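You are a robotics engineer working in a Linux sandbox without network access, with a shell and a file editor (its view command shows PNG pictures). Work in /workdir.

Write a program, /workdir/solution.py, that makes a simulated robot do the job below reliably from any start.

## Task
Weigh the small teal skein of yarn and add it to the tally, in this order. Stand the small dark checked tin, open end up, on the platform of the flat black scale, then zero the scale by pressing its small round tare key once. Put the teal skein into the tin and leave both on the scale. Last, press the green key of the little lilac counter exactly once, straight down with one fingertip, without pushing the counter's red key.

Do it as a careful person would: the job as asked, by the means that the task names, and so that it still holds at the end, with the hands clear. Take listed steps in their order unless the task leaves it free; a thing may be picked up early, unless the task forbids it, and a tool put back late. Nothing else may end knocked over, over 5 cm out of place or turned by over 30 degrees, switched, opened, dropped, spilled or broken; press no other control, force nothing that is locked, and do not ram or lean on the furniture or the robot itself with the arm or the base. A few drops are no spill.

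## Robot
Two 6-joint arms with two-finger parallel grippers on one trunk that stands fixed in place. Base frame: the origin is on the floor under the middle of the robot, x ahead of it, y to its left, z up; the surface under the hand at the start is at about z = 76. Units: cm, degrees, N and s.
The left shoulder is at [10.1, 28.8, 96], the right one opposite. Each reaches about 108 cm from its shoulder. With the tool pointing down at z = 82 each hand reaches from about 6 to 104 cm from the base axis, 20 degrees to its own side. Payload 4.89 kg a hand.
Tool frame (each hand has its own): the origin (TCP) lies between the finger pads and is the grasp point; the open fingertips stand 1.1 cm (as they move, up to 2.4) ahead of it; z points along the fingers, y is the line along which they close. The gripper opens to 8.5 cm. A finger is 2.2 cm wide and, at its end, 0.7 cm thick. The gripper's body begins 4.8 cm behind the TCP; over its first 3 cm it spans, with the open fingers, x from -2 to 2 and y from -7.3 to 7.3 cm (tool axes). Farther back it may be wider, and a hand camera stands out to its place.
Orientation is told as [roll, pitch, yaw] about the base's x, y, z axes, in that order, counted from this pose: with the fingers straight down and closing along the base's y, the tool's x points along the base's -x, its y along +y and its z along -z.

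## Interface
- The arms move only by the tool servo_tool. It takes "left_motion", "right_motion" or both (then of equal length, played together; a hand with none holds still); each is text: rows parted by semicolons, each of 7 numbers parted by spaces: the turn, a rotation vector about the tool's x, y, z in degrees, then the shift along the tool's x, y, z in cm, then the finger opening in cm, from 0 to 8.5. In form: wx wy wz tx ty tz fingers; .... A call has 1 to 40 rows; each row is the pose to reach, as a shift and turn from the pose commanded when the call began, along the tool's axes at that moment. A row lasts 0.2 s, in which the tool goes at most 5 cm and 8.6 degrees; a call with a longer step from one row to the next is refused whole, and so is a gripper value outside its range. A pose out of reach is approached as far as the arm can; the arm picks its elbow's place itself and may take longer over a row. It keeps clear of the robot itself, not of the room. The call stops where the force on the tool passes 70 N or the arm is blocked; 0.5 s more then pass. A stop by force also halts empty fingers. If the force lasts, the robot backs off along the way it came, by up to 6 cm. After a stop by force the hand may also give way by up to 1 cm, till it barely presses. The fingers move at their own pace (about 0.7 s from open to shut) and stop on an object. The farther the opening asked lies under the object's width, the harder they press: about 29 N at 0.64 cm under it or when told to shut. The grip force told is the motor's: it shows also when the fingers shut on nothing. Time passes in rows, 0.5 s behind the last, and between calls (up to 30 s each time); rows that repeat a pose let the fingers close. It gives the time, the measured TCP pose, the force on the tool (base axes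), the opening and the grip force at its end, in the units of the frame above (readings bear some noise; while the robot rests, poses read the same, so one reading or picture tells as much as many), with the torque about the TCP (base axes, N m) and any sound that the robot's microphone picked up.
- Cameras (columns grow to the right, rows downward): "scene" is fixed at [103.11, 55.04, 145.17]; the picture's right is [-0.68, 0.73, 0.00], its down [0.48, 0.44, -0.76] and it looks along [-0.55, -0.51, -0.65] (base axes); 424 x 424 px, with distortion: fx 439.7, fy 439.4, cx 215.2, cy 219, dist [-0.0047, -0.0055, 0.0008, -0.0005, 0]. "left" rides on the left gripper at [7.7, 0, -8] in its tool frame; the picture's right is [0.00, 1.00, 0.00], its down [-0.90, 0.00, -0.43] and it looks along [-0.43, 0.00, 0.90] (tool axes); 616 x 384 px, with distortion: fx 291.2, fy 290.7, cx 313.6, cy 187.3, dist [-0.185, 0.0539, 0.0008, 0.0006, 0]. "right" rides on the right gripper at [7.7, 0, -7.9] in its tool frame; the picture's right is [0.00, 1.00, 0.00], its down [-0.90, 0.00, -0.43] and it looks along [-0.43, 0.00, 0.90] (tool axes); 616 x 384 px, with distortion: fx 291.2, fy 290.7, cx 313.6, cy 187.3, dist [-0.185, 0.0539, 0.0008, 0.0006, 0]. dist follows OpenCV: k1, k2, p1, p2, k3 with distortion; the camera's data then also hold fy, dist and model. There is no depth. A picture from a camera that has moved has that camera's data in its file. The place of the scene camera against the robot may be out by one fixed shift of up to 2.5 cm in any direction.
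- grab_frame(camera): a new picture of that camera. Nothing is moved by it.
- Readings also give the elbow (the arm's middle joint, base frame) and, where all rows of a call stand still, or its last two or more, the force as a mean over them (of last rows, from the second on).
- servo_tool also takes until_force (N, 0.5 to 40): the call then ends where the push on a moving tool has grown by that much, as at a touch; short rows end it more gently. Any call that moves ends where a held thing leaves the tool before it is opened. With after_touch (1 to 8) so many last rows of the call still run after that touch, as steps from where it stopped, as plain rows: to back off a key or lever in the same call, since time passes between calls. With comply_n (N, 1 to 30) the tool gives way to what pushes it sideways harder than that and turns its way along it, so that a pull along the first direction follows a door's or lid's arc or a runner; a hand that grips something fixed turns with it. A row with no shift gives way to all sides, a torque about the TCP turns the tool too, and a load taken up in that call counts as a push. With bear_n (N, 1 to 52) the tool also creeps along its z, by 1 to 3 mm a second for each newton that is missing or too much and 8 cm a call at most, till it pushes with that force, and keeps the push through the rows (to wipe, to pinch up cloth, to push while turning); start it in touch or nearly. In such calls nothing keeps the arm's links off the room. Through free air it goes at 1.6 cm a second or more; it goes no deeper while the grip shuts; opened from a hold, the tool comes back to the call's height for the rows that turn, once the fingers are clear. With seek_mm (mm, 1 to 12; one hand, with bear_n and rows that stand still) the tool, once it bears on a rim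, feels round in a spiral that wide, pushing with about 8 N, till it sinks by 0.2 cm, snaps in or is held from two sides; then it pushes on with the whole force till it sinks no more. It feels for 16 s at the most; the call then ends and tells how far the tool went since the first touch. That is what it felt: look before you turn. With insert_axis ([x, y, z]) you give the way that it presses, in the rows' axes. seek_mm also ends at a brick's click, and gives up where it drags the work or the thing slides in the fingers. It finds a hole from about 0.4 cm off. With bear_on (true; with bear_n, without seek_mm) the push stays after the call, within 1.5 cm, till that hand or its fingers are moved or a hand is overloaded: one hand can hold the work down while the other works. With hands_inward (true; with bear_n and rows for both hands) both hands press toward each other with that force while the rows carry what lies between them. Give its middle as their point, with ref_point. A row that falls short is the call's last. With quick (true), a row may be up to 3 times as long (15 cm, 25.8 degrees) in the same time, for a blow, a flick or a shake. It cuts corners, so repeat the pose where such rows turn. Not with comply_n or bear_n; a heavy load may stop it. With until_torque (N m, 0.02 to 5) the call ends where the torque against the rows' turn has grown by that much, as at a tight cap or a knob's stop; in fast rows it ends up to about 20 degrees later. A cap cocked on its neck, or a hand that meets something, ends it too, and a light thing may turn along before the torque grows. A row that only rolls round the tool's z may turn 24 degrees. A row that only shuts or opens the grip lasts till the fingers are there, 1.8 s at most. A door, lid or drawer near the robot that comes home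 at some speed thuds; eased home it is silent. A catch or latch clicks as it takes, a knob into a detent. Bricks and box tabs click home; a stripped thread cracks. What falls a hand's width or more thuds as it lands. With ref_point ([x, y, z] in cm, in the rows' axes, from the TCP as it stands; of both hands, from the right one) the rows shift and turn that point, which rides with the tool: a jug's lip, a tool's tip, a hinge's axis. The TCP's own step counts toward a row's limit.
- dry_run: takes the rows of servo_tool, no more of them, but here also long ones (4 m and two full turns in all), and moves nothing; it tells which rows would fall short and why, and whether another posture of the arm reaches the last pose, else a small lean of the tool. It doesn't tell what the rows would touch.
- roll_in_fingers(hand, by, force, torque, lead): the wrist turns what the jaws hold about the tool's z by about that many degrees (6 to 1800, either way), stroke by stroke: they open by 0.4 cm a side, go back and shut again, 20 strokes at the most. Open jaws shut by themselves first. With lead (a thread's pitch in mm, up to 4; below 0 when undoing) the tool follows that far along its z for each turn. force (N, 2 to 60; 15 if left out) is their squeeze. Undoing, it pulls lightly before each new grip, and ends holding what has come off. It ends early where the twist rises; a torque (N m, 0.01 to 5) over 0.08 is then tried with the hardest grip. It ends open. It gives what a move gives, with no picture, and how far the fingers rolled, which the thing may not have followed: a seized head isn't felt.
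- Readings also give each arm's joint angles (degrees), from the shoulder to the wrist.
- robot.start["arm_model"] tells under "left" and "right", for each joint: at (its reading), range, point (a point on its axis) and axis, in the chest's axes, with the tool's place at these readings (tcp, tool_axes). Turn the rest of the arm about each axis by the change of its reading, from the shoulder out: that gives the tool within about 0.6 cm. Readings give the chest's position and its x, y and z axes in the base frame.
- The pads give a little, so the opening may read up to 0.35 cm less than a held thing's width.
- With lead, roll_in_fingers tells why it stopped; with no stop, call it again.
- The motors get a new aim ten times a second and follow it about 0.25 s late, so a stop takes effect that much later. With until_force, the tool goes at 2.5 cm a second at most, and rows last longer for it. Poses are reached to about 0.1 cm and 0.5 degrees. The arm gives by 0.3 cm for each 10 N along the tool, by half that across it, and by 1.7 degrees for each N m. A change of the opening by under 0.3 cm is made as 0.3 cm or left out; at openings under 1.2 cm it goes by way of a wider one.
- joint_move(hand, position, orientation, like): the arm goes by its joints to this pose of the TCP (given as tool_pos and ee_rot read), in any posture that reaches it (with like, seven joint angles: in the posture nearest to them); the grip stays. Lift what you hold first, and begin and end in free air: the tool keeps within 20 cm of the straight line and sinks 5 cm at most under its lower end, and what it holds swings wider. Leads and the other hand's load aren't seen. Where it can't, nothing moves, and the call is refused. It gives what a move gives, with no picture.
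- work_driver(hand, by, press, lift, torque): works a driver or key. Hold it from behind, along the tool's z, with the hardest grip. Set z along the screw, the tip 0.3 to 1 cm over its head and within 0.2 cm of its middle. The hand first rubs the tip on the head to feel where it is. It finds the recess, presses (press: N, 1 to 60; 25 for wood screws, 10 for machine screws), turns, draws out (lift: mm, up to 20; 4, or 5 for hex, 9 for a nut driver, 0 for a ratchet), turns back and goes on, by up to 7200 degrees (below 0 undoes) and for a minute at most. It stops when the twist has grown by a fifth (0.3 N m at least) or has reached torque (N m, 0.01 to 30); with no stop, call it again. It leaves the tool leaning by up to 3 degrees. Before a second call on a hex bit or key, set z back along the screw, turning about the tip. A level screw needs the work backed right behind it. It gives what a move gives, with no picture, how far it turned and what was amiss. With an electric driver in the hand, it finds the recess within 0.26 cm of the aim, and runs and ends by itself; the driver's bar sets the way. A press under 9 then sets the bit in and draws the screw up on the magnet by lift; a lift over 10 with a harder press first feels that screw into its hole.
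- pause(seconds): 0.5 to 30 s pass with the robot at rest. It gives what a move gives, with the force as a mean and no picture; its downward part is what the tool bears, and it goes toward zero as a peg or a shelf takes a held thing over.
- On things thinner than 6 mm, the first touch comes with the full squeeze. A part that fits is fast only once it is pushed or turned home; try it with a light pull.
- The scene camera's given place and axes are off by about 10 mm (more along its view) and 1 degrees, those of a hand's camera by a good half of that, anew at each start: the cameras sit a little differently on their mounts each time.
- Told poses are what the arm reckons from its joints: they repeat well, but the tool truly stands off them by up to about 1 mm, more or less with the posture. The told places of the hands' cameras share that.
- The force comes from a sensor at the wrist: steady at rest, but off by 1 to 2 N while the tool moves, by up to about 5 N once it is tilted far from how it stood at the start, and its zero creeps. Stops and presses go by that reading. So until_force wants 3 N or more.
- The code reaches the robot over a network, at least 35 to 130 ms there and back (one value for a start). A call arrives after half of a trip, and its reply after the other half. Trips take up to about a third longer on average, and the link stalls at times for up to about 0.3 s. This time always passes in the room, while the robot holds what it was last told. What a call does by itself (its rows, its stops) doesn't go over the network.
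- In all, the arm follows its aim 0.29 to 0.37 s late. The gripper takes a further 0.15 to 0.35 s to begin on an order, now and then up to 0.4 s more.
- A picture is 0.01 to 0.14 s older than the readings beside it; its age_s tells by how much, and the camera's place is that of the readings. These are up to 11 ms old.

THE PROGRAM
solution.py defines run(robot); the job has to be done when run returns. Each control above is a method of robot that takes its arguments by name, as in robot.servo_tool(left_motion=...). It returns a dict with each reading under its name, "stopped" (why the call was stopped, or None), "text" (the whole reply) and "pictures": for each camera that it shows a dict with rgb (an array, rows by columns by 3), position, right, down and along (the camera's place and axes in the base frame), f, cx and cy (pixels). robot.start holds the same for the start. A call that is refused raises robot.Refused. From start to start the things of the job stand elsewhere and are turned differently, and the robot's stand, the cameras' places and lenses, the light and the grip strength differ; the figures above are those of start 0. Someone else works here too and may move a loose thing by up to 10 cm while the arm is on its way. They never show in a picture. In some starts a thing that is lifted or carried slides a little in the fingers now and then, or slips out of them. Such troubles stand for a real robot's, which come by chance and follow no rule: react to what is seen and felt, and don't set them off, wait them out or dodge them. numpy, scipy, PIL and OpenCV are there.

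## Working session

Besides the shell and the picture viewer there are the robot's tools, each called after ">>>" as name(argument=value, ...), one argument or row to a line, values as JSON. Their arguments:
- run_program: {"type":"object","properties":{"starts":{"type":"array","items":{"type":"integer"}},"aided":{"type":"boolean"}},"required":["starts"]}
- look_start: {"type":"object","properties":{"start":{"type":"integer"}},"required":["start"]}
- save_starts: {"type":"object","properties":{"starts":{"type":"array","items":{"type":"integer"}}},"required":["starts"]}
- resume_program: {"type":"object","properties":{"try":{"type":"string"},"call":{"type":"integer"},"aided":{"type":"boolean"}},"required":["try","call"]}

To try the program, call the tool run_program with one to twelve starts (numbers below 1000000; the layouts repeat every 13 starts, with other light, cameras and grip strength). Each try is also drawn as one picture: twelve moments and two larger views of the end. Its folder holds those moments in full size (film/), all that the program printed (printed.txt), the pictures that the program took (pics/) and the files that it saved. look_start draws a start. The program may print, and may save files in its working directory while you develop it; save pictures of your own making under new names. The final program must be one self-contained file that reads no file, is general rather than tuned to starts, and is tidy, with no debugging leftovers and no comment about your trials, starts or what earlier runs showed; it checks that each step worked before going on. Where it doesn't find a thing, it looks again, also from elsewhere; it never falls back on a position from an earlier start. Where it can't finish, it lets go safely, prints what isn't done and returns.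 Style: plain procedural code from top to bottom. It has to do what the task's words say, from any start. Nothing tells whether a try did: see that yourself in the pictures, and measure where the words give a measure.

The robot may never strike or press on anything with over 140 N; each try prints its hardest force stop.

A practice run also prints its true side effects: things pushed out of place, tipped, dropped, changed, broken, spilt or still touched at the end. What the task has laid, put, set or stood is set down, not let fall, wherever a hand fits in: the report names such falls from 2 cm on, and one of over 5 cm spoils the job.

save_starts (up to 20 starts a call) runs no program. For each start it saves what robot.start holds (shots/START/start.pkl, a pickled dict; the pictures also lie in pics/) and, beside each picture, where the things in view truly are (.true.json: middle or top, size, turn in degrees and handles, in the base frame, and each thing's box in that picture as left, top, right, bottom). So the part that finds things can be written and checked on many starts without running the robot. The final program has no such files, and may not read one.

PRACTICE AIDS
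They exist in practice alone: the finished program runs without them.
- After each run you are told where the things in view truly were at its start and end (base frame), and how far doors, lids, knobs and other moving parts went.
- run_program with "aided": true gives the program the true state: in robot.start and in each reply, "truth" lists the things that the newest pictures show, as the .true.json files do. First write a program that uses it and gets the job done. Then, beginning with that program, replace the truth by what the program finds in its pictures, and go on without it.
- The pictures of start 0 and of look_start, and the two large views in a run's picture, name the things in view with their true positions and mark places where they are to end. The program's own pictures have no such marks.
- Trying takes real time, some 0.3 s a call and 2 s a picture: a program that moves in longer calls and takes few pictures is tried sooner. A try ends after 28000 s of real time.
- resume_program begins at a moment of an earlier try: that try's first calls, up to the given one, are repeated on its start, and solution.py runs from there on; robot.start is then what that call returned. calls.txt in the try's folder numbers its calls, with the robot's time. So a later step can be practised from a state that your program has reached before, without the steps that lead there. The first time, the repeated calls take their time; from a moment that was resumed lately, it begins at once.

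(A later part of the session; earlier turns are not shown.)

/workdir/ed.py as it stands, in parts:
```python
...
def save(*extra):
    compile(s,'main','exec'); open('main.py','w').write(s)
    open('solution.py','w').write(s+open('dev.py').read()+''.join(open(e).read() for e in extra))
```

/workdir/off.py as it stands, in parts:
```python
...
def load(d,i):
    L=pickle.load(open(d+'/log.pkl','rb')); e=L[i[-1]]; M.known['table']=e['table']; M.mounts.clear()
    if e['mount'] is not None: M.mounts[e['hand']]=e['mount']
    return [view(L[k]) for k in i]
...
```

View /workdir/v/sheet.png

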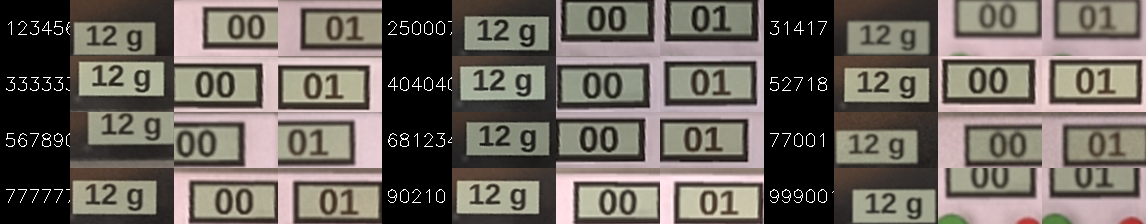

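View /workdir/runs/013_start999001/film.png

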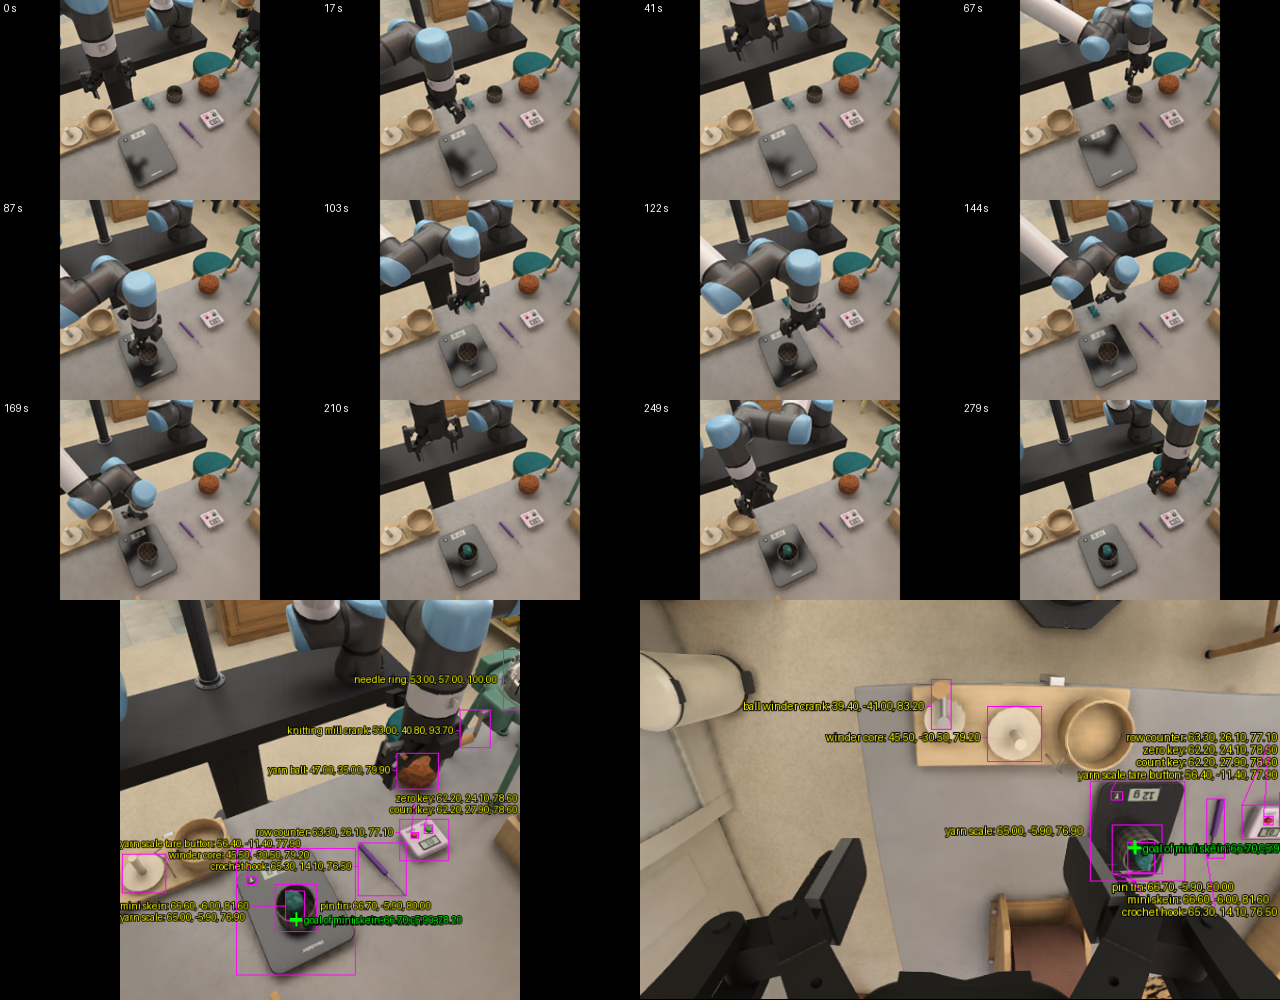

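```bash
cd /workdir && python3 - <<'EOF'
import glob,json,numpy as np,cv2
from PIL import Image
def top(f,mid):
    c=json.load(open(f)); A=np.array([c['right'],c['down'],c['along']]).T
    x=np.linspace(13,-13,140); P=mid+np.stack([*np.meshgrid(x,x,indexing='ij'),np.zeros((140,140))],-1)
    l=(P-c['position'])@A; a,b=l[...,0]/l[...,2],l[...,1]/l[...,2]; r=a*a+b*b; g=1+r*(c['dist'][0]+r*c['dist'][1])
    im=cv2.remap(np.array(Image.open(f[:-4]+'png').convert('RGB')),(c['cx']+c['f']*a*g).astype('f4'),(c['cy']+c['fy']*b*g).astype('f4'),1)
    return cv2.drawMarker(im,(70,70),(255,255,0),0,10)
out=[]
for d in sorted(glob.glob('runs/01[23]_*')):
    F=[f for f in sorted(glob.glob(d+'/pics/*.json')) if 'scene' not in f]
    P=np.array([json.load(open(f))['position'] for f in F]); low=np.nonzero(P[:,2]<96)[0]
    if len(low)!=5:
        print(d,P[low].round().tolist())
        i,j=(low[0],low[1]) if low[1]-low[0]<5 else (low[2],low[3])
        mid=np.r_[(P[i-1]+P[i-2])[:2]/2+[7.7,0],79]; mid[1]+=np.clip(mid[1]/3,-4.5,4.5)
        im=np.hstack([top(F[i-1],mid),top(F[j-1],mid),np.zeros((140,8,3),'u1')]); cv2.putText(im,d.split('start')[1],(2,14),0,.5,(255,0,0),1); out.append(im)
out+=[out[0]*0]*(-len(out)%4)
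Image.fromarray(np.vstack([np.hstack(out[i:i+4]) for i in range(0,len(out),4)])).save('v/moved.png')
EOF
```

```text
runs/012_start2004 [[48.0, 23.0, 92.0], [47.0, 18.0, 92.0], [54.0, -6.0, 93.0], [45.0, -0.0, 94.0], [72.0, -13.0, 87.0], [60.0, 28.0, 93.0]]
runs/012_start2005 [[38.0, 14.0, 92.0], [43.0, 7.0, 92.0], [49.0, -11.0, 93.0], [41.0, 5.0, 95.0], [67.0, -17.0, 87.0], [55.0, 23.0, 93.0]]
runs/012_start2007 [[42.0, 11.0, 92.0], [45.0, 7.0, 92.0], [54.0, -17.0, 93.0], [64.0, 1.0, 95.0], [72.0, -23.0, 88.0], [60.0, 17.0, 93.0]]
runs/013_start31417 [[49.0, 7.0, 92.0], [46.0, -2.0, 92.0], [54.0, -17.0, 93.0], [47.0, -9.0, 94.0], [72.0, -23.0, 87.0], [60.0, 17.0, 93.0]]
runs/013_start52718 [[38.0, 14.0, 92.0], [44.0, 17.0, 92.0], [49.0, -11.0, 93.0], [41.0, 5.0, 94.0], [66.0, -18.0, 87.0], [55.0, 23.0, 93.0]]
runs/013_start90210 [[38.0, 14.0, 92.0], [49.0, -11.0, 93.0], [41.0, 5.0, 95.0], [46.0, 2.0, 95.0], [67.0, -18.0, 88.0], [55.0, 23.0, 93.0]]
runs/013_start999001 [[37.0, 14.0, 92.0], [49.0, -11.0, 93.0], [41.0, 4.0, 95.0], [43.0, -3.0, 95.0], [66.0, -18.0, 87.0], [55.0, 23.0, 93.0]]
```

View /workdir/v/moved.png

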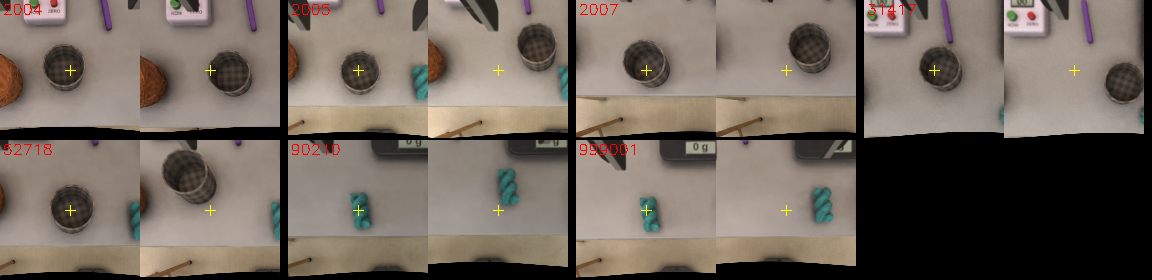

